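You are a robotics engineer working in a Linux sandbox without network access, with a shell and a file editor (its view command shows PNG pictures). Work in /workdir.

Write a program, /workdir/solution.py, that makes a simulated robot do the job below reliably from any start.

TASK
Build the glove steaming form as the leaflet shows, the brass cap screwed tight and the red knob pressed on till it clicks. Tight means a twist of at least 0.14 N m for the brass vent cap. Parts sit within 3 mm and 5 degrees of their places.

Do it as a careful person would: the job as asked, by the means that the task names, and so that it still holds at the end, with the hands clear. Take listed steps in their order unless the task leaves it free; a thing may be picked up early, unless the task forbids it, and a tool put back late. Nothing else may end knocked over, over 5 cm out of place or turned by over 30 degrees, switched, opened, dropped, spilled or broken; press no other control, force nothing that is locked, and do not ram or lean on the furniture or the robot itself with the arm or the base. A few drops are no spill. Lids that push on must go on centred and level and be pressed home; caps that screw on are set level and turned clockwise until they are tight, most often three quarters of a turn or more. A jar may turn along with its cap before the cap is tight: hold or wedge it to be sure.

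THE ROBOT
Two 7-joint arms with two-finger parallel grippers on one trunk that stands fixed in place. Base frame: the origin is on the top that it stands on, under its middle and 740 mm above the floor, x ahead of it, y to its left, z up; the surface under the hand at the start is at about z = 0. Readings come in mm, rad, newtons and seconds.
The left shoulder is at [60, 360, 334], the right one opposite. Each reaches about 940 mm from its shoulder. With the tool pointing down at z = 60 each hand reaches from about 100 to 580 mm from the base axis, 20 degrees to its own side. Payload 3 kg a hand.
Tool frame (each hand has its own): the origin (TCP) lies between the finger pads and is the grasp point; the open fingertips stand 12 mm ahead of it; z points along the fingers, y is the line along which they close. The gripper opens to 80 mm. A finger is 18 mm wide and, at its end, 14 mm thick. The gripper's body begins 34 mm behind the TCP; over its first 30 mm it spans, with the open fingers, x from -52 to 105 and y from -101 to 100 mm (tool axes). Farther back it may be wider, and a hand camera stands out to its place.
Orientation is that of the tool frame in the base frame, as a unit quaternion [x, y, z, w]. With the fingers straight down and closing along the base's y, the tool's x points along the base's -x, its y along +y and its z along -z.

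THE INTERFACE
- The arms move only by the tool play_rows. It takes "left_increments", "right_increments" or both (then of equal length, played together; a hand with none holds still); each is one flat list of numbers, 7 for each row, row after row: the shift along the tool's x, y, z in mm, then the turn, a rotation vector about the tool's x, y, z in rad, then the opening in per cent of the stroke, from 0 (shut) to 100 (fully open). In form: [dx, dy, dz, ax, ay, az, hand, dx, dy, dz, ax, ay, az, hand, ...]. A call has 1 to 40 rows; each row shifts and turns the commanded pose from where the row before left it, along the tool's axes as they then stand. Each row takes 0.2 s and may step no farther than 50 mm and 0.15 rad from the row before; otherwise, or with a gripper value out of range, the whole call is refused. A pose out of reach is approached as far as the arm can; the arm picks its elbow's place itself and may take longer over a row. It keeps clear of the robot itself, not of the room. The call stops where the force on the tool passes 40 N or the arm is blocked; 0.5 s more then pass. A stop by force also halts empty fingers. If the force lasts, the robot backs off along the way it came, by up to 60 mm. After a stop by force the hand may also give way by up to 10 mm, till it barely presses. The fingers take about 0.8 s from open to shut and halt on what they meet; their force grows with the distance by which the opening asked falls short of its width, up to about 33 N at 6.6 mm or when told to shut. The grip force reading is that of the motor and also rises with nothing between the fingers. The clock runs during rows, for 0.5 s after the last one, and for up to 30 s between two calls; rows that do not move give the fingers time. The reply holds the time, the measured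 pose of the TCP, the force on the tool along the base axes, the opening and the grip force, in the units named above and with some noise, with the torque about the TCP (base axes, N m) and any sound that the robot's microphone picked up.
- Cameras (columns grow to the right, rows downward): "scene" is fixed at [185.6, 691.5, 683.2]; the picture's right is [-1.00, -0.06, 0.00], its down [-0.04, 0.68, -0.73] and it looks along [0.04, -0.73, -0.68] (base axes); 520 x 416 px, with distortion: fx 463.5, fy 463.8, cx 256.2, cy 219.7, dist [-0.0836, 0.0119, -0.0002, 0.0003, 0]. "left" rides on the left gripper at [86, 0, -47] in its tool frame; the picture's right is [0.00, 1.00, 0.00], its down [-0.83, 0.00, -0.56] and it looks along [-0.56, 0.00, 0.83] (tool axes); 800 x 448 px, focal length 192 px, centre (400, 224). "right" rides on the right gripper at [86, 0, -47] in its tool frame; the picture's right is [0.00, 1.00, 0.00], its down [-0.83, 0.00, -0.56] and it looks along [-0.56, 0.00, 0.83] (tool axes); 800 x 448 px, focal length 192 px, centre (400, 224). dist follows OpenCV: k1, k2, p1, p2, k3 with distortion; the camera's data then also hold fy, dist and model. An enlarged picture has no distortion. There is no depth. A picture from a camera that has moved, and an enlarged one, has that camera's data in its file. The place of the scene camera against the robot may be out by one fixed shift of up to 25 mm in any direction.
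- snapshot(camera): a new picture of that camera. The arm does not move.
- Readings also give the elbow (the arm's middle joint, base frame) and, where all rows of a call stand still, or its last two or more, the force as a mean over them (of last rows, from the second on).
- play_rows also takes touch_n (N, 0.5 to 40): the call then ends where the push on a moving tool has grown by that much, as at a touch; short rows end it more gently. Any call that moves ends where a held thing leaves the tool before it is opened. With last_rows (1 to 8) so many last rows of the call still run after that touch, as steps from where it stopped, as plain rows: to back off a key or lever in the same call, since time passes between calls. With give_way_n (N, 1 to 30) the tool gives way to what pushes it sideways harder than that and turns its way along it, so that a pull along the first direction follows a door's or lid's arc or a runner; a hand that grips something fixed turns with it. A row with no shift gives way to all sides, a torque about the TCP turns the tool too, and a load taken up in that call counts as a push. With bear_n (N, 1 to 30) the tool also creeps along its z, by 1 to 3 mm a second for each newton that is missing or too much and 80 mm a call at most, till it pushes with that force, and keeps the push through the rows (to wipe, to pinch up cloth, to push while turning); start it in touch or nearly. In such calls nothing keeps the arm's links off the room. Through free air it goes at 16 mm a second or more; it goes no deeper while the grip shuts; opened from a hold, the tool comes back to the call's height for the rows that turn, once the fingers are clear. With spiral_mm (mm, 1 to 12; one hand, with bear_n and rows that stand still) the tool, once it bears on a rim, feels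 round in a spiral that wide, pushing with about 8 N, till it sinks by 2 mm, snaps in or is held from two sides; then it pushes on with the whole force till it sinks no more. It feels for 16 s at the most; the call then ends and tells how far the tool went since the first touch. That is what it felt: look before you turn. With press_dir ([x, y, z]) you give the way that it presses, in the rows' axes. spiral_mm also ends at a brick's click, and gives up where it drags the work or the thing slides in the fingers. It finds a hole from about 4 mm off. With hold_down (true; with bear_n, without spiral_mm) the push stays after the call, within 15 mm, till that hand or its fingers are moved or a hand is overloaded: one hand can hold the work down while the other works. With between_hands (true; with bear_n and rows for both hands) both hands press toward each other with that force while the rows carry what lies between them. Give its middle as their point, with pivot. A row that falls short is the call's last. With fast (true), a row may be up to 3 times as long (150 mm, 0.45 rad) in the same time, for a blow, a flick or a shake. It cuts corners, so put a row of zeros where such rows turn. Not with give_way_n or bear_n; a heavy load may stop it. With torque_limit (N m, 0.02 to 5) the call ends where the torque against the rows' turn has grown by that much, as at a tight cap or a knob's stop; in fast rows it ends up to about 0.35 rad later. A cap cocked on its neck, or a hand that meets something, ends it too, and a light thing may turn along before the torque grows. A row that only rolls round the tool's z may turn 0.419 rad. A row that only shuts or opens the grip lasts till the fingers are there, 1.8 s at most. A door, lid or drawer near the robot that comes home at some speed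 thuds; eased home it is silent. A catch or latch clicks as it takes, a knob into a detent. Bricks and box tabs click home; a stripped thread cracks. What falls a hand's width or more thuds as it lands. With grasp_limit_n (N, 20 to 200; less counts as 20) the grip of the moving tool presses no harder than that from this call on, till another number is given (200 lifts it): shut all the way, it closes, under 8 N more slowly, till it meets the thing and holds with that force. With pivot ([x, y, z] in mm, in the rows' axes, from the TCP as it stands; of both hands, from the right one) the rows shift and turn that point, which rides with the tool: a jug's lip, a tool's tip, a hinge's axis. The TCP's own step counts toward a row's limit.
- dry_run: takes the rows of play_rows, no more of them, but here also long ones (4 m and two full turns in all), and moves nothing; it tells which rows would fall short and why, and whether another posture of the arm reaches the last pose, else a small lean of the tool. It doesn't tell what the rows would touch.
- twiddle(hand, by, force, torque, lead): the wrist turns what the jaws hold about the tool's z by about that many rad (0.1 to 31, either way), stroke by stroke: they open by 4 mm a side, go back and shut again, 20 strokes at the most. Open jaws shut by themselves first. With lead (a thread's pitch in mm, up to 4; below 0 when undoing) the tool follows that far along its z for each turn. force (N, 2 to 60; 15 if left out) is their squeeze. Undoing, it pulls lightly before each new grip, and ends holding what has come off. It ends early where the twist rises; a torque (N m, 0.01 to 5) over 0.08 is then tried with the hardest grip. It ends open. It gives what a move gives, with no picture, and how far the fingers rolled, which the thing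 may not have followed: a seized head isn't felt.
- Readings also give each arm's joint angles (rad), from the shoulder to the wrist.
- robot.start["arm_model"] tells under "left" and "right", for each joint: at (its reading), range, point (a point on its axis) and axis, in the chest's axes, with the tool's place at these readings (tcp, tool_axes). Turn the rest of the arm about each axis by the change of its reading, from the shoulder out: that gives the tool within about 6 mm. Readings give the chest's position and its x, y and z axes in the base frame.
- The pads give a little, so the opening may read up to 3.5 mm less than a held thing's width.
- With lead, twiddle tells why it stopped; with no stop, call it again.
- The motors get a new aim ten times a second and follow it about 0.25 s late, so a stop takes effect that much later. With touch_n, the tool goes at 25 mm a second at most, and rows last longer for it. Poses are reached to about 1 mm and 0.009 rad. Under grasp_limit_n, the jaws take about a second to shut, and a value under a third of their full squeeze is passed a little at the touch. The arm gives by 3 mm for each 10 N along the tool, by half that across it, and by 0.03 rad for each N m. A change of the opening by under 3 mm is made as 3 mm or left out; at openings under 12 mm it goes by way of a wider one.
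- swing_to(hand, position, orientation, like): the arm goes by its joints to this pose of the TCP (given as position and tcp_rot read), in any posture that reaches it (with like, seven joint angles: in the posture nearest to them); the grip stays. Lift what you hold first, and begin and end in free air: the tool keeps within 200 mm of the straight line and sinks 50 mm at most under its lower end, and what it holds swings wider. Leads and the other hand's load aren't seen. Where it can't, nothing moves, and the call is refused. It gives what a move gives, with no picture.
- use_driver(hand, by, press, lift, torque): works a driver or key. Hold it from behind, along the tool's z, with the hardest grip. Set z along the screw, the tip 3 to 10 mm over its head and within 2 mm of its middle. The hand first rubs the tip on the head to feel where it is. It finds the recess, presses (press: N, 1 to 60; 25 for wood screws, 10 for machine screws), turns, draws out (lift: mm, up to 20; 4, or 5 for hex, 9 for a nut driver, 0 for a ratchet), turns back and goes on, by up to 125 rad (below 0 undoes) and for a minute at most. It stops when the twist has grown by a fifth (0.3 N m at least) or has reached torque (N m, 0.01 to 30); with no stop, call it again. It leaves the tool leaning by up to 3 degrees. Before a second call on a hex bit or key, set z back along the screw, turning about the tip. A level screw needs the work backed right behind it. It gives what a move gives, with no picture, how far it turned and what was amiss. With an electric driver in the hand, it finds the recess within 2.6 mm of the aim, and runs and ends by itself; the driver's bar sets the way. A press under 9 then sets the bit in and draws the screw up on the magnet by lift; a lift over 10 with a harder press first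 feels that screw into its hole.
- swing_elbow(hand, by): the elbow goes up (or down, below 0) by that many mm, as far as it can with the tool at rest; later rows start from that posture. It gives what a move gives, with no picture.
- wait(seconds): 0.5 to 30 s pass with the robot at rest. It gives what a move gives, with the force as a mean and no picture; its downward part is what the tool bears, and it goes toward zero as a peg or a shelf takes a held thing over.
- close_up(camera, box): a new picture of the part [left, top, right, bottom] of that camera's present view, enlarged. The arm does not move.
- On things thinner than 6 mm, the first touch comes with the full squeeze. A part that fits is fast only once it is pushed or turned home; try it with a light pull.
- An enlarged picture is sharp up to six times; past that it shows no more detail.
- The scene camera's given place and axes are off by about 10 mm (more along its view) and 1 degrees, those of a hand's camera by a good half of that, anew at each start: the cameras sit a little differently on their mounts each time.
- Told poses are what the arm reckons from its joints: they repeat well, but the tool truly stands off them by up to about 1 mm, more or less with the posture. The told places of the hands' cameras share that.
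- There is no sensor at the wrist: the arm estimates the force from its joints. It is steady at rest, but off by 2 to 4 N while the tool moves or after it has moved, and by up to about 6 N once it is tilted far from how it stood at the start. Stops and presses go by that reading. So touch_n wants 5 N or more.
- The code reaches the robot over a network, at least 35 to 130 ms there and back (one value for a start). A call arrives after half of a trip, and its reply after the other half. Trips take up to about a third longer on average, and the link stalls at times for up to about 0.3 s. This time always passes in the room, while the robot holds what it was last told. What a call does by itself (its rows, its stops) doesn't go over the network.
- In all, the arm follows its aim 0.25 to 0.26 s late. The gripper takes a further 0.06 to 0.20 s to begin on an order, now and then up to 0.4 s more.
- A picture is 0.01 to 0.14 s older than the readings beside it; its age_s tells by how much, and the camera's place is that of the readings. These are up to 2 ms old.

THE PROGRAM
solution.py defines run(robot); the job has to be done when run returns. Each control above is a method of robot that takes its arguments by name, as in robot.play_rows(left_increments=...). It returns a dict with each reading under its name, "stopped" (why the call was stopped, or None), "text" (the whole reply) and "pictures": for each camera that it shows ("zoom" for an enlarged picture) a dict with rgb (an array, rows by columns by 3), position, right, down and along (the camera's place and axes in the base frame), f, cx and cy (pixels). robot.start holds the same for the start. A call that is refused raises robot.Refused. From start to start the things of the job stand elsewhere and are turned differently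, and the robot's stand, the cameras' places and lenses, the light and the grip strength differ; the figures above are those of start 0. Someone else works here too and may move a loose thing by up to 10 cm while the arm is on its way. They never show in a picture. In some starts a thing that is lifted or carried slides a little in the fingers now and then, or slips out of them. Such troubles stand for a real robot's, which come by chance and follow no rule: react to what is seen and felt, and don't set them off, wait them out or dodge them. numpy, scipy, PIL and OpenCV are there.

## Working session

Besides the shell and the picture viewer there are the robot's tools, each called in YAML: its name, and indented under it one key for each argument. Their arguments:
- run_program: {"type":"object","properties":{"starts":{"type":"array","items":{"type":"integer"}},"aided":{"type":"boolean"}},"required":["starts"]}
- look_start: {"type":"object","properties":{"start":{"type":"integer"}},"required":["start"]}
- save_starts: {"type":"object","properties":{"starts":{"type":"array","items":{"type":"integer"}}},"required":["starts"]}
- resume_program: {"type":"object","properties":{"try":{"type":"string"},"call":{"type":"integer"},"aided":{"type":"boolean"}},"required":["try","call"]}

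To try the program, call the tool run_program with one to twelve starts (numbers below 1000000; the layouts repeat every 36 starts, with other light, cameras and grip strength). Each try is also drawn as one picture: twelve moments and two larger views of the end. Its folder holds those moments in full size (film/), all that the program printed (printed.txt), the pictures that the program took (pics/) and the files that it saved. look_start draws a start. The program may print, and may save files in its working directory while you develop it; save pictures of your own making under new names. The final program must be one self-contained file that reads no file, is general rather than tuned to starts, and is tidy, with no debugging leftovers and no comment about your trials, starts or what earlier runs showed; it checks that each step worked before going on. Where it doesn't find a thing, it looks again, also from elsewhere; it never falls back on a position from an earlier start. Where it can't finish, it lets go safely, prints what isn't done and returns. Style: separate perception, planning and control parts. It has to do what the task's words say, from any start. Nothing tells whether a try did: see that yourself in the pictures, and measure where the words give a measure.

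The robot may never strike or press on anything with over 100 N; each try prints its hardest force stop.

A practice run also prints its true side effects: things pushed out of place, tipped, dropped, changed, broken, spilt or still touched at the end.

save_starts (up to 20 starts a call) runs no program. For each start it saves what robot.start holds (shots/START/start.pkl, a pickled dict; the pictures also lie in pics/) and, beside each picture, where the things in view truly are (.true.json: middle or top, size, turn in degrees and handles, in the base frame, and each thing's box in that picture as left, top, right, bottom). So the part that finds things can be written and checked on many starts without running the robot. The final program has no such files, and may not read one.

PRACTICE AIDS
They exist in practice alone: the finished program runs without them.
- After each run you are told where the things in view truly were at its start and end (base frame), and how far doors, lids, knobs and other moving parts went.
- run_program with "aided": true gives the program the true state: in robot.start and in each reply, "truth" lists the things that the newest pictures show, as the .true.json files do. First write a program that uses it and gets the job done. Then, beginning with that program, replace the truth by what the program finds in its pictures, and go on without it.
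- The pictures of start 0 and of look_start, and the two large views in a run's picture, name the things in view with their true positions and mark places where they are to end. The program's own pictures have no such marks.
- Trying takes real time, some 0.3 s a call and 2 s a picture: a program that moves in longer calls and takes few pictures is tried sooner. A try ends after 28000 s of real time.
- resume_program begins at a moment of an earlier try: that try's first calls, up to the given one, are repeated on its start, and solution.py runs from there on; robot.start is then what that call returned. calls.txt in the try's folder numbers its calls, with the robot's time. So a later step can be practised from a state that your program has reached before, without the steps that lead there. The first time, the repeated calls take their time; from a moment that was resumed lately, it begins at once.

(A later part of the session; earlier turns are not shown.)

```bash
cd /workdir; cat src/d_vision.py
```

```text
# =============================================================================
# Perception: pictures, and fitting shapes to them
# =============================================================================

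_PITCH = turn(Y, -np.arcsin(0.5624))
MOUNT = pose((85.6, 0.0, -47.4), _PITCH @ turn(Z, np.pi / 2))      # the hand camera's told place on the tool
FOCAL, WIDTH, HEIGHT = 192.2, 800, 448
CLEAR = 0.5                 # the share of a thing's edges that has to show for it to count as seen
TONE = 100                  # one grey level, in tones: whole numbers in which the noise is about even
TONES = (np.sqrt(np.arange(256) + 8) * 16 * TONE).astype(np.uint16)
NUDGE_SIZES = np.array([0.02] * 3 + [2e-4] * 3)
NUDGES = np.array([nudge(step) for step in np.diag(NUDGE_SIZES)])


class Picture:
    """One picture of a hand camera, with the pose of the tool and of the camera."""

    def __init__(self, shot, place, mount, near=()):
        axes = Rotation.from_matrix(np.c_[shot["right"], shot["down"], shot["along"]]).as_matrix()
        self.tool = pose(place, axes @ MOUNT[:3, :3].T)
        self.frame = self.tool @ mount
        self.focal, self.centre = shot["f"], np.array([shot["cx"], shot["cy"]]) - 0.5
        self.rgb = np.ascontiguousarray(shot["rgb"], np.uint8)
        self.size = np.array(self.rgb.shape[1::-1])
        self.tones = cv2.GaussianBlur(TONES[self.rgb], (0, 0), 0.7)
        self.slopes = (edge_field(self.tones, 1.0, 12.0 * TONE ** 2) * 1e4).astype(np.int16)
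        self.blocked, self._blurred = self.cover(near), (0, None)

    @property
    def eye(self):
        return self.frame[:3, 3]

    @property
    def mount(self):
        return inverse(self.tool) @ self.frame

    def blurred(self, blur):
        """The slopes, spread by so many pixels."""
        if self._blurred[0] != blur:
            self._blurred = blur, cv2.GaussianBlur(self.slopes, (0, 0), blur)
        return self._blurred[1]

    def project(self, points):
        local = (points - self.eye) @ self.frame[:3, :3]
        return local[..., :2] / np.maximum(local[..., 2:], 1.0) * self.focal + self.centre

    def across(self, points, tangents):
        """Where edge points show, and the direction across the edge there."""
        pixels = self.project(points)
        along = unit(self.project(points + 0.2 * tangents) - pixels)
        return pixels, along[..., ::-1] * (-1, 1)

    def shows(self, pixels, border=3):
        """Which pixels lie in the picture, and not on what is right before the lens."""
        inside = np.all((pixels > border) & (pixels < self.size - 1 - border), -1)
        inside[inside] = ~self.blocked[tuple(pixels[inside].astype(int).T[::-1])]
        return inside

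    def scale(self, point):
        """Pixels for each mm at a point."""
        return self.focal / max((point - self.eye) @ self.frame[:3, 2], 1.0)

    def on_level(self, pixels, height):
        """The points at a height that show at these pixels."""
        flat = (np.asarray(pixels, float) - self.centre) / self.focal
        rays = np.concatenate([flat, np.ones_like(flat[..., :1])], -1) @ self.frame[:3, :3].T
        return self.eye + rays * (height - self.eye[2]) / np.minimum(rays[..., 2:], -1e-3)

    def cover(self, solids):
        """Which pixels show these solids."""
        mask = np.zeros(self.size[::-1], np.uint8)
        for frame, half, _, _ in solids:
            corners = carry(frame, grid(*zip(-half, half)))
            if np.all((corners - self.eye) @ self.frame[:3, 2] > 1):
                cv2.fillConvexPoly(mask, cv2.convexHull(self.project(corners).astype(np.int32)), 1)
        return mask > 0


def edge_field(image, blur, faint):
    """For each pixel, the direction of the edge there as a doubled angle, and as long as the edge is clear."""
    field = np.zeros(image.shape[:2] + (2,), np.float32)
    for channel in cv2.split(image):
        gx, gy = (cv2.Sobel(channel, cv2.CV_32F, *order, scale=1 / 8) for order in ((1, 0), (0, 1)))
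        field[..., 0] += gx * gx - gy * gy
        field[..., 1] += 2 * gx * gy
    field = cv2.GaussianBlur(field, (0, 0), blur)
    field /= cv2.magnitude(*cv2.split(field))[..., None] + np.float32(faint)
    return field


def join(first, second, axis):
    """Two pictures side by side, evened out in brightness along their seam."""
    ends = first.take([-2, -1], axis).mean(axis) + 1, second.take([0, 1], axis).mean(axis) + 1
    gain = np.sqrt(np.median(ends[1] / ends[0], axis=0))
    return np.concatenate([cv2.transform(first, np.diag(gain)), cv2.transform(second, np.diag(1 / gain))], axis)


def sample(image, pixels):
    """An image's values at sub-pixel places."""
    flat = np.ascontiguousarray(pixels, np.float32).reshape(-1, 2)
    padded = np.resize(flat, (-(-max(len(flat), 1) // 1024) * 1024, 2)).reshape(-1, 1024, 2)
    values = cv2.remap(image, padded, None, cv2.INTER_LINEAR, borderMode=cv2.BORDER_CONSTANT)
    return values.reshape(padded.shape[0] * 1024, -1)[:len(flat)].reshape(pixels.shape[:-1] + image.shape[2:])


def visible_edges(shape, frame, picture, others=()):
    """Points and tangents of the edges that a picture should show, in the shape's frame."""
    back = inverse(frame)
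    eye = carry(back, picture.eye)
    points, tangents = shape.rims(eye)
    pixels = picture.project(carry(frame, points))
    keep = np.flatnonzero(picture.shows(pixels) & (angle_between(tangents, eye - points) % np.pi > 0.1))
    keep = keep[shape.in_sight(points[keep], eye, placed(back, others))]
    keep = np.sort(keep[np.unique(pixels[keep] // 3 @ (1, 1e4), return_index=True)[1]])        # one for each few pixels
    return points[keep], tangents[keep]


def find_edges(picture, pixels, normals, reach):
    """Across each expected edge: how far off the nearest clear edge lies (pixels), and how clear it is (0 to 1)."""
    offsets = np.arange(-np.ceil(reach) - 2, np.ceil(reach) + 2.1, 0.5)
    along = normals[:, ::-1] * (1, -1)
    spots = (pixels[:, None, None] + offsets[:, None, None] * normals[:, None, None]
             + np.arange(-2, 3)[:, None] * along[:, None, None])
    profile = sample(picture.tones, np.clip(spots, 0, picture.size - 1)).mean(2) / TONE
    slope = np.linalg.norm(profile[:, 2:] - profile[:, :-2], axis=2)
    left, middle, right = slope[:, :-2], slope[:, 1:-1], slope[:, 2:]
    clarity = middle ** 2 / (middle ** 2 + 3.0 ** 2)
    merit = ((middle >= left) & (middle > right)) * clarity * middle ** 0.3 * np.exp(-(offsets[2:-2] / reach) ** 2)
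    rows, best = np.arange(len(pixels)), merit.argmax(1)
    a, b, c = left[rows, best], middle[rows, best], right[rows, best]
    found = offsets[2:-2][best] + np.clip(0.25 * (a - c) / np.minimum(a - 2 * b + c, -1e-6), -0.3, 0.3)
    field = sample(picture.slopes, pixels + found[:, None] * normals)
    aligned = np.sum(unit(field.astype(float)) * doubled(normals), 1) > 0.5
    return found, clarity[rows, best] * aligned * (merit[rows, best] > 0)


def doubled(normals):
    return np.stack([normals[..., 0] ** 2 - normals[..., 1] ** 2, 2 * normals[..., 0] * normals[..., 1]], -1)


def edge_scores(shape, frame, shifts, picture, blur, others=()):
    """How well the shape's edges lie on those of the picture, for each of many poses near a frame."""
    points, tangents = visible_edges(shape, frame, picture, others)
    if len(points) < 8:
        return np.zeros(len(shifts))
    every = max(1, len(points) // 90)
    points, tangents = points[::every], tangents[::every]
    _, normals = picture.across(carry(frame, points), tangents @ frame[:3, :3].T)
    field = sample(picture.blurred(blur), picture.project(carry(shifts, points)))
    return np.sum(field * doubled(normals), -1).mean(1)


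class Fit:
    """A pose found in pictures, and the share of the expected edges that were really there."""

    def __init__(self, frame, share=0.0, count=0):
        self.frame, self.share, self.count = frame, share, count

    @property
    def merit(self):
        """The edge points that were there, less those that were not."""
        return self.count * (2 - 1 / self.share) if self.count else -np.inf


def measure(shape, frame, picture, reach, others=()):
    """For each edge point: how it would move in the picture with a nudge of the shape and with one of the tool,
    how far off the picture's edge lies, and how clear that is."""
    points, tangents = visible_edges(shape, frame, picture, others)
    pixels, normals = picture.across(carry(frame, points), tangents @ frame[:3, :3].T)
    moves = np.concatenate([frame @ NUDGES, picture.tool @ inverse(NUDGES) @ inverse(picture.tool) @ frame])
    rates = np.sum((picture.project(carry(moves, points)) - pixels) * normals, -1).T / np.tile(NUDGE_SIZES, 2)
    return (rates, *find_edges(picture, pixels, normals, reach))


def solve(rates, misses, weights, reach, drift, spread):
    """The step that best takes away the misses, heedless of stray ones and held back by a prior."""
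    step, spread = np.zeros(len(drift)), np.maximum(spread, 1e-6)
    for width in np.geomspace(reach, max(0.6, reach / 4), 5):
        trusted = rates.T * weights / (1 + ((misses - rates @ step) / width) ** 2) ** 2
        step = np.linalg.solve(trusted @ rates + np.diag(spread ** -2.0), trusted @ misses - drift / spread ** 2)
    return step


def fit(shape, frame, pictures, spread, reach=(8, 5, 3, 2, 2), others=()):
    """Move a shape till its edges lie on those in the pictures.

    spread tells how far it may be from the first pose: three shifts and three turns in its own axes."""
    first, result = frame, Fit(frame)
    for pixels_off in reach:
        measures = [measure(shape, frame, picture, pixels_off, others) for picture in pictures]
        rates, misses, weights = map(np.concatenate, zip(*measures))
        if len(misses) < 8:
            return Fit(frame)
        step = solve(rates[:, :6], misses, weights, pixels_off, difference(first, frame), spread)
        frame = frame @ nudge(step)
        good = (np.abs(misses - rates[:, :6] @ step) < 1.3) & (weights > 0.3)
        result = Fit(frame, good.mean(), good.sum())
    return result


def find_mount(picture, opening):
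    """Where the camera really sits on the tool, from a picture of the gripper's own fingers."""
    jaws = jaw_edges(opening)
    shifts = grid(np.arange(-18, 19), np.arange(-18, 19), np.arange(-30, 31, 2.5)) @ picture.frame[:3, :3].T
    guesses = shifted(np.repeat(picture.tool[None], len(shifts), 0), shifts)
    guess = guesses[edge_scores(jaws, picture.tool, guesses, picture, 2.5).argmax()]
    return fit(jaws, guess, [picture], (9, 9, 9, 0.03, 0.03, 0.03), (6, 4, 3, 2, 2))


def search(shape, frame, axes, picture, steps, spread, others):
    """Fit a shape near a pose, starting from the best of many steps away from it.

    The steps and the spread count along the axes of a pose of their own."""
    local = shape.at(inverse(axes) @ frame)
    guesses = axes @ pose(steps[:, :3], Rotation.from_rotvec(steps[:, 3:]).as_matrix())
    scores = edge_scores(local, axes, guesses, picture, max(2.0, 0.8 * picture.scale(axes[:3, 3])), others)
    reach = np.geomspace(max(4.0, 1.5 * picture.scale(axes[:3, 3])), 2, 4).tolist() + [2]
    found, other = (fit(local, guess, [picture], spread, reach, others) for guess in (axes, guesses[scores.argmax()]))
    if other.count > 1.15 * found.count + 2 and other.share > found.share + 0.1:
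        found = other
    found.frame = found.frame @ inverse(axes) @ frame
    return found


def find_on_table(thing, picture, others, shape=None):
    """The pose of a thing that rests within a few mm of where it is thought to be."""
    turns = [0.0] if thing.round and abs(thing.frame[2, 2]) > 0.95 else np.radians(np.arange(-6, 7, 2))
    steps = grid(np.arange(-9, 9.1, 1.5), np.arange(-9, 9.1, 1.5), [0], [0], [0], turns)
    return search(shape or thing.shape, thing.frame, pose(thing.middle), picture, steps,
                  (3, 3, 0.2, 1e-4, 1e-4, 0.04 * (len(turns) > 1)), others)


def find_in_hand(thing, frame, picture, others):
    """The pose of a held part, which may have slid and turned between the pads."""
    steps = grid(np.arange(-6, 6.1, 1.5), [0], np.arange(-6, 6.1, 1.5), [0], np.radians(np.arange(-16, 17, 4)), [0])
    down, best = picture.tool[:3, :3] @ (picture.tool[2, :3] * (-1, 0, -1)), None
    for slide in (0, 8, 16, 24):
        found = search(CLOSE_SHAPES[thing.kind], shifted(frame, slide * down), picture.tool, picture, steps,
                       (1.0, 0.5, 1.0, 0.008, 0.015, 0.008), others)
        if not best or found.share > best.share + 0.12 and found.count > best.count:
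            best = found
        if best.share > 0.8:
            break
    return best


def find_seated(thing, picture, others):
    """The pose of a part on the form, which may stand proud of its place."""
    steps = grid([0], [0], np.arange(-2, 14.1, 1.0), [0], [0], [0])
    return search(thing.shape, thing.frame, pose(thing.frame[:3, 3]), picture, steps, (0.7, 0.7, 4, 0.015, 0.015, 0.008), others)


def fit_best(thing, guesses, pictures, spread, supports, others):
    """Fit a part from the best of some guesses (score, pose of its middle); only poses in which it is borne count."""
    best = Fit(thing.frame)
    for _, frame in sorted(guesses, key=lambda guess: -guess[0])[:12]:
        axes = pose(frame[:3, 3])
        local = inverse(axes) @ frame @ pose(-thing.shape.middle)
        found = fit(thing.shape.at(local), axes, pictures, spread, (7, 5, 3, 2, 2), supports + others)
        found.frame = found.frame @ local
        there = Thing(thing.kind, found.frame)
        if found.merit > best.merit and there.gap(supports) > -4 and there.gap(supports + others) < 4:
            best = found
    return best


def find_level(thing, pictures, supports, others):
    """The pose of a part that rests in any of its ways on the table or the plate, within about 25 mm of its place."""
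    shape, guesses = thing.shape.at(pose(-thing.shape.middle)), []
    spots = thing.middle * (1, 1, 0) + grid(np.arange(-27, 28, 3), np.arange(-27, 28, 3), [0])
    spots[distance(supports, spots + 18 * Z, 5.0) < 0, 2] = PLATE_TOP
    for rest in RESTS[thing.kind].values():
        places = spots + carry(rest, thing.shape.middle)[2] * Z
        for way in np.radians(np.arange(0, 1 if thing.round and abs(rest[2, 2]) > 0.9 else 360, 10)):
            frames = pose(places, turn(Z, way) @ rest[:3, :3])
            scores = sum(edge_scores(shape, frames[len(frames) // 2], frames, picture, 2.5) for picture in pictures)
            guesses.append((scores.max(), frames[scores.argmax()]))
    return fit_best(thing, guesses, pictures, (4, 4, 0, 0, 0, 0.1), supports, others)


def find_leaning(thing, pictures, supports, others):
    """The pose of a part that leans in any way, within about 25 mm of its place."""
    shape, spot, guesses = thing.shape.at(pose(-thing.shape.middle)), thing.middle, []
    attitudes = [turn(Z, way) @ turn(Y, lean) @ turn(Z, spin) for lean in np.linspace(0, np.pi, 9)
                 for spin in np.arange(0, 6.2, 7 if thing.round else 2 * np.pi / max(1, round(16 * np.sin(lean))))
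                 for way in np.radians(np.arange(0, 360, 10 if thing.round else 15))]
    for picture in pictures[:2]:
        across = grid(np.arange(-27, 28, 3), np.arange(-27, 28, 3), [0]) @ picture.frame[:3, :3].T
        along, matches = np.outer(np.arange(-36, 37, 3), unit(picture.eye - spot)), []
        for rotation in attitudes:
            scores = edge_scores(shape, pose(spot, rotation), pose(spot + across, rotation), picture, 2.5)
            matches.append((scores.max(), spot + across[scores.argmax()], rotation))
        for _, place, rotation in sorted(matches, key=lambda match: -match[0])[:30]:
            frames = pose(place + along, rotation)
            scores = sum(edge_scores(shape, pose(place, rotation), frames, each, 2.5) for each in pictures)
            guesses.append((scores.max(), frames[scores.argmax()]))
    return fit_best(thing, guesses, pictures, (4, 4, 4, 0.15, 0.15, 0.15), supports, others)


def adjust_cameras(things, views):
    """Correct the cameras' places, so that all pictures agree on where the things are.

    views gives for each camera its picture of the gripper's open fingers, then its pictures of the table.
    They all share the camera's error on its mount; each of the latter has a small one of its own."""
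    unknowns, spread, measures = things + sum(views, []), [(9, 9, 0, 0, 0, 0.1)] * len(things), []
    for close, *pictures in views:
        spread += [(2, 2, 2, 0.02, 0.02, 0.02)] + [(0.1, 0.1, 0.1, 2e-4, 2e-4, 2e-4)] * len(pictures)
        for thing, picture in [(None, close)] + [(thing, picture) for thing in things for picture in pictures]:
            found = find_on_table(thing, picture, ()) if thing else Fit(close.tool, 1.0)
            rates, misses, weights = measure(thing.shape if thing else jaw_edges(80.0), found.frame, picture, 2)
            whole = np.zeros((len(misses), len(unknowns), 6))
            whole[:, unknowns.index(close)] = whole[:, unknowns.index(picture)] = rates[:, 6:]
            if thing:
                whole[:, unknowns.index(thing)] = rates[:, :6]
                misses -= rates[:, :6] @ difference(found.frame, thing.frame)
            measures.append((whole.reshape(-1, 6 * len(unknowns)), misses, weights * (found.share > 1.2 * CLEAR)))
    steps = solve(*map(np.concatenate, zip(*measures)), 8, np.zeros(6 * len(unknowns)), np.ravel(spread)).reshape(-1, 6)
    for close, *pictures in views:
        for picture in [close] + pictures:
            step = steps[unknowns.index(close)] + (picture is not close) * steps[unknowns.index(picture)]
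            picture.frame = picture.tool @ nudge(step) @ picture.mount
```

```bash
cd /workdir; cat src/e_world.py src/f_kinematics.py
```

```text
# =============================================================================
# Perception: what is where on the table
# =============================================================================

CELL, CORNER, MAP_SIZE = 2.0, np.array([-20.0, -860.0]), (340, 800)        # the map of the table, in cells along x and y
TINTS = {"cap": "brass", "knob": "red", **dict.fromkeys(DIGITS, "grey")}
HUES = {"table": (0, 0), "grey": (-0.21, 0.06), "blue": (-0.16, -0.12), "wood": (-0.15, 0.32),      # how much greener and warmer
        "red": (-0.66, 0.58), "brass": (0.16, 0.68)}                                                # than the table each tint is

# Before the table has been seen: as high as the leaflet and the parts may stand. After that: what no picture shows.
UNSEEN = solid((530, 0, 135), (420, 1500, 270)) + solid((300, 0, 55), (640, 1500, 110))
CLUTTER_HEIGHT = 45.0
FAR_SIDE = solid((660, 0, CLUTTER_HEIGHT / 2), (100, 1700, CLUTTER_HEIGHT))


class Stance:
    """A way that a kind of thing rests on the table, and how to search for it: by its outline at one height,
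    at each of some turns (degrees). The doubts are the other poses that the same outline may stand for."""

    def __init__(self, kind, height, turns=(0,), doubts=(np.eye(4),), rest=np.eye(4)):
        self.kind, self.height, self.turns, self.doubts, self.rest = kind, height, np.radians(turns), doubts, rest


EITHER_WAY = pose(rotation=turn(Z, [0, np.pi]))
STANCES = [
    Stance("base", 22, range(0, 180, 4), EITHER_WAY), Stance("rack", RACK_HEIGHT, range(0, 180, 3)),
    Stance("leaflet", 0, np.arange(-135, -44, 1.5), pose(grid(range(-42, 43, 7), [0], [0]))),
    Stance("cuff", CUFF_HEIGHT, range(0, 180, 10), EITHER_WAY), Stance("palm", PALM_HEIGHT, range(0, 180, 6), EITHER_WAY),
    Stance("cap", 15), Stance("knob", 17),
    *(Stance(kind, length - size / 2) for kind, (size, length) in DIGITS.items()),
    *(Stance(kind, size / 2, range(0, 360, 10), rest=RESTS[kind]["lying"]) for kind, (size, _) in DIGITS.items()),
]


def to_table(cells):
    return CORNER + CELL * np.asarray(cells, float)


def square(size):
    return np.ones((int(size / CELL) | 1,) * 2, np.uint8)


class Survey:
    """Pictures of the whole table, laid onto level planes to search for things of a known shape."""

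    def __init__(self, pictures):
        self.pictures, self._fields = pictures, {}
        self.soft = [cv2.GaussianBlur(picture.rgb, (0, 0), 1.2) for picture in pictures]
        self.table_hues = [self._table_hue(soft) for soft in self.soft]
        self.bare = np.max([self._from_above(picture, self._green(soft, *hue) & ~picture.blocked, 0.0)
                            for picture, soft, hue in zip(pictures, self.soft, self.table_hues)], 0)
        self.top = np.zeros_like(self.bare)
        wide = cv2.morphologyEx(self.bare, cv2.MORPH_OPEN, square(50))
        if wide.any():
            cv2.fillConvexPoly(self.top, cv2.convexHull(cv2.findNonZero(wide)), 1)

    @staticmethod
    def _hues(rgb):
        """How green, how warm and how light each pixel is."""
        return np.log(rgb + np.float32(8)) @ np.array([(-0.5, 0.5, 0), (1, 0, 0.2), (-0.5, -0.5, 0)], np.float32)

    def _table_hue(self, rgb):
        some = self._hues(rgb[::8, ::8]).reshape(-1, 3)[:, :2]
        some = some[np.abs(some[:, 1]) < 0.25]
        return np.median(some[some[:, 0] >= np.percentile(some[:, 0], 60)], 0)

    def _green(self, rgb, green, warm):
        """Which pixels have the table's colour."""
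        return np.array([np.hypot(np.minimum(row[:, 0] - green, 0), row[:, 1] - warm) < 0.45 * green for row in map(self._hues, rgb)])

    def _tints(self, rgb, table_hue):
        """For each pixel, the number of its tint."""
        hues = self._hues(rgb)[..., :2] - table_hue
        return np.argmin([np.linalg.norm(hues - hue, axis=-1) for hue in HUES.values()], 0)

    @staticmethod
    def _from_above(picture, image, height):
        """What goes with a picture's pixels, laid onto the map at a height."""
        cells = grid((100, 200), (300, 500))
        pixels = picture.project(np.c_[to_table(cells), np.full(4, height)])
        warp = cv2.getPerspectiveTransform(cells.astype(np.float32), pixels.astype(np.float32))
        return cv2.warpPerspective(image.astype(np.uint8) if image.dtype == bool else image, warp, MAP_SIZE,
                                   flags=cv2.INTER_LINEAR | cv2.WARP_INVERSE_MAP)

    def _field(self, height):
        """The edges at a height, as the pictures agree on them."""
        if height not in self._fields:
            total, views = 0.0, 0.5
            for picture, soft in zip(self.pictures, self.soft):
                seen = cv2.erode(self._from_above(picture, ~picture.blocked, height), square(14))[..., None]
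                total += seen * edge_field(self._hues(self._from_above(picture, soft, height)), 0.5, 4e-4)
                views += seen
            self._fields[height] = (total / views).astype(np.float32)
        return self._fields[height]

    def guesses(self, stance, count):
        """The poses on the table at which the outline of a stance shows best."""
        shape, eye = SHAPES[stance.kind].at(stance.rest), 1e4 * Z
        points, tangents = shape.rims(eye)
        keep = (np.abs(points[:, 2] - stance.height) < 5) & (np.abs(tangents[:, 2]) < 0.3) & shape.in_sight(points, eye)
        points, normals = points[keep], unit(np.cross(tangents[keep], Z))
        span = np.linalg.norm(points[:, :2], axis=1).max()
        coarse = int(span / 60) + 1
        cell, half = CELL * coarse, int(span / CELL / coarse) + 2
        field = cv2.GaussianBlur(self._field(stance.height), (0, 0), 0.7 * coarse)[::coarse, ::coarse]
        best, angles = np.zeros(field.shape[:2], np.float32), np.zeros(field.shape[:2])
        for angle in stance.turns:
            columns, rows = np.round((points @ turn(Z, angle).T)[:, :2] / cell).astype(int).T + half
            kernel = np.zeros((2 * half + 1, 2 * half + 1, 2), np.float32)
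            np.add.at(kernel, (rows, columns), doubled(normals @ turn(Z, angle).T))
            score = sum(cv2.filter2D(field[..., k], -1, kernel[..., k], borderType=cv2.BORDER_CONSTANT) for k in (0, 1))
            angles[score > best] = angle
            best = np.maximum(best, score)
        best *= cv2.dilate(self.top, square(max(span, 20)))[::coarse, ::coarse]
        for _ in range(count):
            spot = cv2.minMaxLoc(best)[3]
            cv2.circle(best, spot, int(0.5 * span / cell) + 2, 0, -1)
            yield pose((*to_table(np.multiply(spot, coarse)), 0), turn(Z, angles[spot[::-1]]))

    def tint(self, point):
        """The colour that a point has in most pictures."""
        tints = ["unseen"]
        for picture, soft, table_hue in zip(self.pictures, self.soft, self.table_hues):
            pixel = picture.project(point[None])
            if picture.shows(pixel)[0]:
                tints.insert(0, list(HUES)[self._tints(soft[tuple(pixel[0, ::-1].astype(int))], table_hue)])
        return max(tints, key=lambda tint: tints.count(tint) - 0.5 * (tint in ("table", "unseen")))

    def check(self, stance, guess, others, shape=None):
        """The thing that fits the pictures near a guess, and the share of its edges that shows."""
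        shape, turning = (shape or SHAPES[stance.kind]).at(stance.rest), 0.05 * (len(stance.turns) > 1)
        found = max((fit(shape, guess @ doubt, self.pictures, (4, 4, 0, 0, 0, turning), (7, 4, 2), others) for doubt in stance.doubts),
                    key=lambda found: found.share)
        thing = Thing(stance.kind, found.frame @ stance.rest)
        if thing.kind in DIGITS:
            found.share *= 0.55 + min(self.shine(thing), 0.55)
        tint = self.tint(np.r_[thing.middle[:2], stance.height + stance.rest[2, 3] * thing.upright])
        return found.share * (found.count > 15) * (tint == TINTS.get(stance.kind, tint)), thing

    def best(self, stance, shape=None):
        """The best fit of a stance anywhere; where that is poor, each picture is searched on its own around the first guess."""
        guesses = list(self.guesses(stance, 2))
        found = [self.check(stance, guess, (), shape) for guess in guesses]
        if max(share for share, _ in found) < 1.4 * CLEAR and stance.kind != "leaflet":
            nearer = [find_on_table(Thing(stance.kind, guesses[0] @ doubt), picture, (), shape)
                      for doubt in stance.doubts for picture in self.pictures]
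            found.append(self.check(stance, max(nearer, key=lambda each: each.count * each.share).frame, (), shape))
        return max(found, key=lambda pair: pair[0])

    def landmarks(self):
        """The things that are plain to find, and of which there is one only."""
        return [self.best(stance)[1] for stance in STANCES if stance.kind not in (*DIGITS, "leaflet")]

    def shine(self, digit):
        """How much brighter than its surroundings the round tip of a thumb or finger is, which tells its length."""
        size, length = DIGITS[digit.kind]
        centre, circle, gains = carry(digit.frame, (length - size / 2) * Z), turn(Z, np.arange(16) * np.pi / 8)[:, :2, 0], []
        for picture in self.pictures:
            pixels = picture.project(centre) + picture.scale(centre) * size * np.multiply.outer((0.09, 0.24, 0.68), circle)
            if picture.shows(pixels).all():
                blue = np.log(sample(picture.rgb, pixels)[..., 2] + 8.0)
                gains.append(blue[:2].mean() - np.median(blue[2]))
        return np.sum(gains) / (len(gains) + 0.2)

    def suspects(self, kind, known):
        """The places on the table or on the base's plate at which the pictures show a part's tint, and nothing known."""
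        heights, maps = range(10, 95 if kind in ("cuff", "palm") else 40, 12), []
        for height in heights:
            hits, views = 0.0, 0.5
            for picture, soft, table_hue in zip(self.pictures, self.soft, self.table_hues):
                seen = self._from_above(picture, ~picture.blocked & ~picture.cover(known), height)
                hits += seen * (self._tints(self._from_above(picture, soft, height), table_hue) == list(HUES).index(TINTS.get(kind, "grey")))
                views += seen
            maps.append(cv2.GaussianBlur((hits / views) ** 2, (0, 0), (15 if kind in ("cuff", "palm") else 7) / CELL))
        strength = np.max(maps, 0) * cv2.erode(self.top, square(70))
        for _ in range(6):
            _, peak, _, spot = cv2.minMaxLoc(strength)
            cv2.circle(strength, spot, int((15 + SHAPES[kind].height / 2) / CELL), 0, -1)
            if peak > 0.04:
                yield np.r_[to_table(spot), heights[np.argmax([each[spot[::-1]] for each in maps])]]

    def hunt(self, kind, supports, others):
        """For each suspect place, the share of a part's edges that shows where it fits best, and the part."""
        shape = SHAPES[kind]
        for spot in self.suspects(kind, others):
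            pictures = [picture for picture in self.pictures if picture.shows(picture.project(spot[None]))[0]]
            pictures.sort(key=lambda picture: angle_between(picture.eye - spot, Z) + 9 * ~shape.in_sight(spot[None], picture.eye, others)[0])
            if len(pictures) > 1:
                thing = Thing(kind, pose(spot - shape.middle))
                found = find_level(thing, pictures, supports, others)
                if found.share < 1.3 * CLEAR:
                    leaning = find_leaning(thing, pictures, supports, others)
                    found = leaning if leaning.share > found.share + 0.08 else found
                yield found.share * (found.count > 30), Thing(kind, found.frame)
                if found.share > 1.4 * CLEAR:
                    break

    def clutter(self, known):
        """Boxes around whatever else lies on the table."""
        views = sum(cv2.erode(self._from_above(picture, ~picture.cover(known) & ~picture.blocked, 0.0), square(16))
                    for picture in self.pictures)
        unknown = cv2.morphologyEx(self.top * (views > 0) * (1 - self.bare), cv2.MORPH_OPEN, square(20))
        boxes = []
        for column, row, columns, rows, _ in cv2.connectedComponentsWithStats(unknown)[2][1:]:
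            low, high = to_table((column, row)) - 4, to_table((column + columns, row + rows)) + 4
            high[0] = high[0] if high[0] < 530 else 700
            boxes += solid((*(low + high) / 2, CLUTTER_HEIGHT / 2), (*(high - low), CLUTTER_HEIGHT), 15)
        return boxes

    def spots(self):
        """Places well inside the table's edges, and in easy reach."""
        spots = grid(np.arange(200, 480, 20), np.arange(-460, 461, 20), [15])
        columns, rows = ((spots[:, :2] - CORNER) / CELL).astype(int).T
        return spots[cv2.erode(self.top, square(140))[rows, columns] > 0]


class World:
    """The loose things, the parts that sit on the base, and whatever else is in the way."""

    def __init__(self):
        self.loose, self.mounted, self.clutter, self.base, self.spots = [], [], UNSEEN, None, None
        self.fallen = set()         # the kinds of part that may rest in any way, and on the base's plate too
        self.doubted = []           # things that a close look did not bear out
        self.strange = None         # the clutter that was there before any part was touched

    def solids(self, *without):
        things = self.loose + self.mounted + ([self.base] if self.base else [])
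        return self.clutter + [part for thing in things if thing not in without for part in thing.solids]

    def riders(self, thing):
        """The parts that sit on the base, or stand in the rack."""
        if thing is self.base:
            return self.mounted
        return [part for part in self.loose if part.kind in DIGITS and distance(thing.solids, part.frame[None, :3, 3] + Z)[0] < 0
                and thing.kind == "rack"]

    @staticmethod
    def laden(thing, parts):
        """A thing with parts on it, as one shape."""
        return sum((part.shape.at(inverse(thing.frame) @ part.frame) for part in parts), thing.shape)

    def form(self, count=None):
        """The base with its parts, or with the first so many of them."""
        return self.laden(self.base, self.mounted[:count]) if self.base else SHAPES["base"]

    def move(self, thing, frame):
        """Note a thing's new pose; it takes its riders along."""
        for part in self.riders(thing):
            part.frame = frame @ inverse(thing.frame) @ part.frame
        thing.frame = frame

    def doubt(self, thing):
        """Note that a thing is not, or not quite, what and where it seemed to be."""
        self.fallen.add(thing.kind)
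        self.doubted.append(Thing(thing.kind, thing.frame))

    def update(self, views, wanted):
        """Find the base, the rack, the leaflet and the wanted parts; returns which of the first three are missing."""
        pictures = [picture for _, *pictures in views for picture in pictures]
        if len(wanted) == len(STEPS):       # only the full table has landmarks enough to check the cameras by
            adjust_cameras(Survey(pictures).landmarks(), views)
        survey, self.loose, missing = Survey(pictures), [], []
        for stance in STANCES[:3]:
            shape = self.form() if stance.kind == "base" else None
            share, thing = survey.best(stance, shape)
            if share < 0.8 * CLEAR:
                missing.append(stance.kind)
            elif shape:
                self.base = self.base or thing
                self.move(self.base, thing.frame)
            else:
                self.loose.append(thing)
        self.clutter = POLE + ARM_FEET
        self._add_parts(survey, list(wanted))
        self.clutter, self.spots = UNSEEN if "leaflet" in missing else FAR_SIDE + survey.clutter(self.solids()), survey.spots()
        if self.strange is None and not missing:
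            self.strange = self.clutter
        return missing

    def _add_parts(self, survey, wanted):
        """Take the clearest of all parts that seem to be there, as long as they are wanted and have room."""
        racks, others = [thing for thing in self.loose if thing.kind == "rack"], self.solids()
        guesses = [(stance, guess) for stance in STANCES if stance.kind in wanted for guess in survey.guesses(stance, 6)]
        guesses += [(Stance(kind, length - size / 2, rest=pose((0, 0, RACK_HEIGHT - PEG))), rack.frame @ pose((x, 0, 0)))
                    for rack in racks for x in RACK_HOLES for kind, (size, length) in DIGITS.items() if kind in wanted]
        found = [survey.check(stance, guess, others) for stance, guess in guesses
                 if self._has_room(Thing(stance.kind, guess @ stance.rest))]
        self._take([(share, thing) for share, thing in found
                    if thing.kind not in self.fallen or thing.kind in DIGITS and share > 1.4 * CLEAR], wanted, CLEAR)
        lost = self.fallen.intersection(wanted) if self.base and self.strange else ()
        for kind in lost:
            supports = self.base.solids[:1] + [part for rack in racks for part in rack.solids]
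            found += survey.hunt(kind, supports, self.solids(self.base, *racks) + self.base.solids[1:] + self.strange)
        self._take([(share, thing) for share, thing in found if thing.kind in lost], wanted, 0.8 * CLEAR)

    def _take(self, found, wanted, least):
        """Add the things that show clearly enough, the clearest first, and strike them from the wanted ones."""
        found = [(share - 0.15 * sum(apart(thing.frame, other.frame) < 12 for other in self.doubted), thing) for share, thing in found]
        for share, thing in sorted(found, key=lambda pair: -pair[0]):
            if share > least and thing.kind in wanted and (
                    self._has_room(thing) or thing.kind in self.fallen and thing.gap(self.solids()) > -4):
                wanted.remove(thing.kind)
                self.loose.append(thing)

    def _has_room(self, thing):
        """Whether a thing would stand neither in nor on another one, save in the rack."""
        core = carry(thing.frame, thing.shape.edges[::4, :3] * (0.5, 0.5, 1))
        in_rack = thing.upright and thing.frame[2, 3] > 1
        core = core[core[:, 2] > RACK_HEIGHT + 4] if in_rack else np.vstack([core, core * (1, 1, 0) + Z])
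        return distance(self.solids(), core, 5.0).min() > 0

# =============================================================================
# Planning: kinematics
# =============================================================================

# Spheres (link, x, y, z, radius) that cover an arm stretched straight up, from its shoulder.
ARM_SPHERES = np.array(
    [(1, 0, y, 0, 60) for y in (-75, -25, 25, 75)]
    + [(2, 0, -30, 70, 60), (2, 0, 30, 70, 60), (2, 0, 0, 125, 62), (2, 0, 0, 175, 60)]
    + [(3, 0, 0, 220, 60), (3, 30, 0, 265, 64)] + [(3, 82, y, 316, 58) for y in (-55, 0, 55)]
    + [(4, 25, 0, 370, 66), (4, 0, 0, 420, 60)]
    + [(5, 0, 0, 475, 60)] + [(5, 0, y, z, r) for s in (-1, 1) for y, z, r in
                              ((s * 35, 525, 50), (s * 70, 580, 42), (s * 82, 635, 42), (s * 72, 700, 56))]
    + [(6, 0, 0, 700, 58), (6, -45, 0, 690, 56), (6, -88, 0, 662, 48), (6, -88, 0, 700, 48),
       (6, -88, 0, 738, 48), (7, -88, 0, 775, 48)], float)


class Kinematics:
    """Forward and inverse kinematics of one arm, built from the robot's own arm model."""

    def __init__(self, start, hand):
        model = start["arm_model"][hand]
        chest = pose(start["chest position"], np.transpose(start["chest axes"]))
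        self.limits = np.array(model["range"])
        self.points, self.axes = carry(chest, model["point"]), unit(model["axis"]) @ chest[:3, :3].T
        self.tool = chest @ pose(model["tcp"], Rotation.from_matrix(np.transpose(model["tool_axes"])).as_matrix())
        links = self.links(-np.array(model["at"]))
        self.points = np.array([carry(f, p) for f, p in zip(links, self.points)])
        self.axes = np.array([f[:3, :3] @ a for f, a in zip(links, self.axes)])
        self.tool = links[6] @ self.tool
        self.shoulder, self.wrist = self.points[1], self.points[5]
        self.side = np.sign(self.shoulder[1])

    def joint(self, index, angle):
        rotation = turn(self.axes[index], angle)
        return pose(self.points[index] - rotation @ self.points[index], rotation)

    def links(self, joints):
        """How each of the seven links has moved from the stretched posture."""
        frames = [self.joint(0, joints[..., 0])]
        for index in range(1, 7):
            frames.append(frames[-1] @ self.joint(index, joints[..., index]))
        return np.stack(frames, -3)

    def forward(self, joints):
        return self.links(np.asarray(joints, float))[..., 6, :, :] @ self.tool

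    def spheres(self, links):
        """Centres of the arm's spheres for the link poses."""
        frames = links[..., ARM_SPHERES[:, 0].astype(int) - 1, :3, :]
        centres = np.c_[ARM_SPHERES[:, 1:4] + self.shoulder, np.ones(len(ARM_SPHERES))]
        return (frames @ centres[..., None])[..., 0]

    def slack(self, joints):
        """Distance of the nearest joint from its end."""
        return np.minimum(joints - self.limits[:, 0], self.limits[:, 1] - joints).min(-1)

    def postures(self, targets, count=44):
        """All postures for each tool pose, over a range of the last joint; NaN where there is none."""
        last = np.linspace(*self.limits[6], count + 2)[1:-1]
        moved = (targets @ inverse(self.tool))[:, None] @ self.joint(6, -last)
        reach = np.linalg.norm(carry(moved, self.wrist) - self.shoulder, axis=-1)
        upper, fore = self.shoulder - self.points[3], self.wrist - self.points[3]
        a, b = np.linalg.norm(upper), np.linalg.norm(fore)
        with np.errstate(invalid="ignore"):
            elbow = self._angle(3, fore, upper) % (2 * np.pi) - np.arccos((a * a + b * b - reach ** 2) / (2 * a * b))
            before = carry(self.joint(3, -elbow), self.shoulder) - self.wrist
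            after = carry(inverse(moved), self.shoulder) - self.wrist
            found = []
            for sign in (1, -1):
                roll, bend = self._two_turns(4, 5, after, before, sign)
                outer = turn(self.axes[3], elbow) @ turn(self.axes[4], roll) @ turn(self.axes[5], bend)
                inner = moved[..., :3, :3] @ np.swapaxes(outer, -1, -2)
                for lean in (1, -1):
                    first, second = self._two_turns(0, 1, self.axes[2], inner @ self.axes[2], lean)
                    rest = np.swapaxes(turn(self.axes[0], first) @ turn(self.axes[1], second), -1, -2) @ inner
                    third = self._angle(2, self.axes[1], rest @ self.axes[1])
                    found.append(np.stack([first, second, third, elbow, roll, bend, last + 0 * elbow], -1))
        return np.concatenate(found, 1)

    def _angle(self, index, start, end):
        """The turn of a joint that takes one direction to another."""
        axis = self.axes[index]
        return np.arctan2(np.cross(start, end) @ axis, np.sum(start * end, -1) - (start @ axis) * (end @ axis))

    def _two_turns(self, outer, inner, start, end, sign):
        """The turns of two joints with square, crossing axes that take one vector to another."""
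        u, v = end @ self.axes[outer], start @ self.axes[inner] + 0 * end[..., 0]
        w = sign * np.sqrt(np.sum(end * end, -1) - u * u - v * v)
        middle = np.stack([u, v, w], -1) @ [self.axes[outer], self.axes[inner], np.cross(self.axes[outer], self.axes[inner])]
        return self._angle(outer, middle, end), self._angle(inner, start + 0 * end, middle)

    def follow(self, joints, targets, rounds=6):
        """The postures that reach the tool poses with the least joint motion; NaN where they do not."""
        joints = np.array(joints, float)
        for _ in range(rounds):
            links = self.links(joints)
            tool = links[:, 6] @ self.tool
            error = np.c_[(targets[:, :3, 3] - tool[:, :3, 3]) / 300,
                          0.5 * np.cross(tool[:, :3, :3], targets[:, :3, :3], axis=1).sum(2)]
            axes = np.einsum("njab,jb->nja", links[..., :3, :3], self.axes)
            points = np.einsum("njab,jb->nja", links[..., :3, :3], self.points) + links[..., :3, 3]
            jacobian = np.concatenate([np.cross(axes, tool[:, None, :3, 3] - points) / 300, axes], 2)
            square = np.swapaxes(jacobian, 1, 2) @ jacobian + 2e-4 * np.eye(6)
            joints += np.clip(jacobian @ np.linalg.solve(square, error[..., None]), -0.4, 0.4)[..., 0]
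        joints[~(np.linalg.norm(error, axis=1) < 3e-3)] = np.nan
        return joints
```

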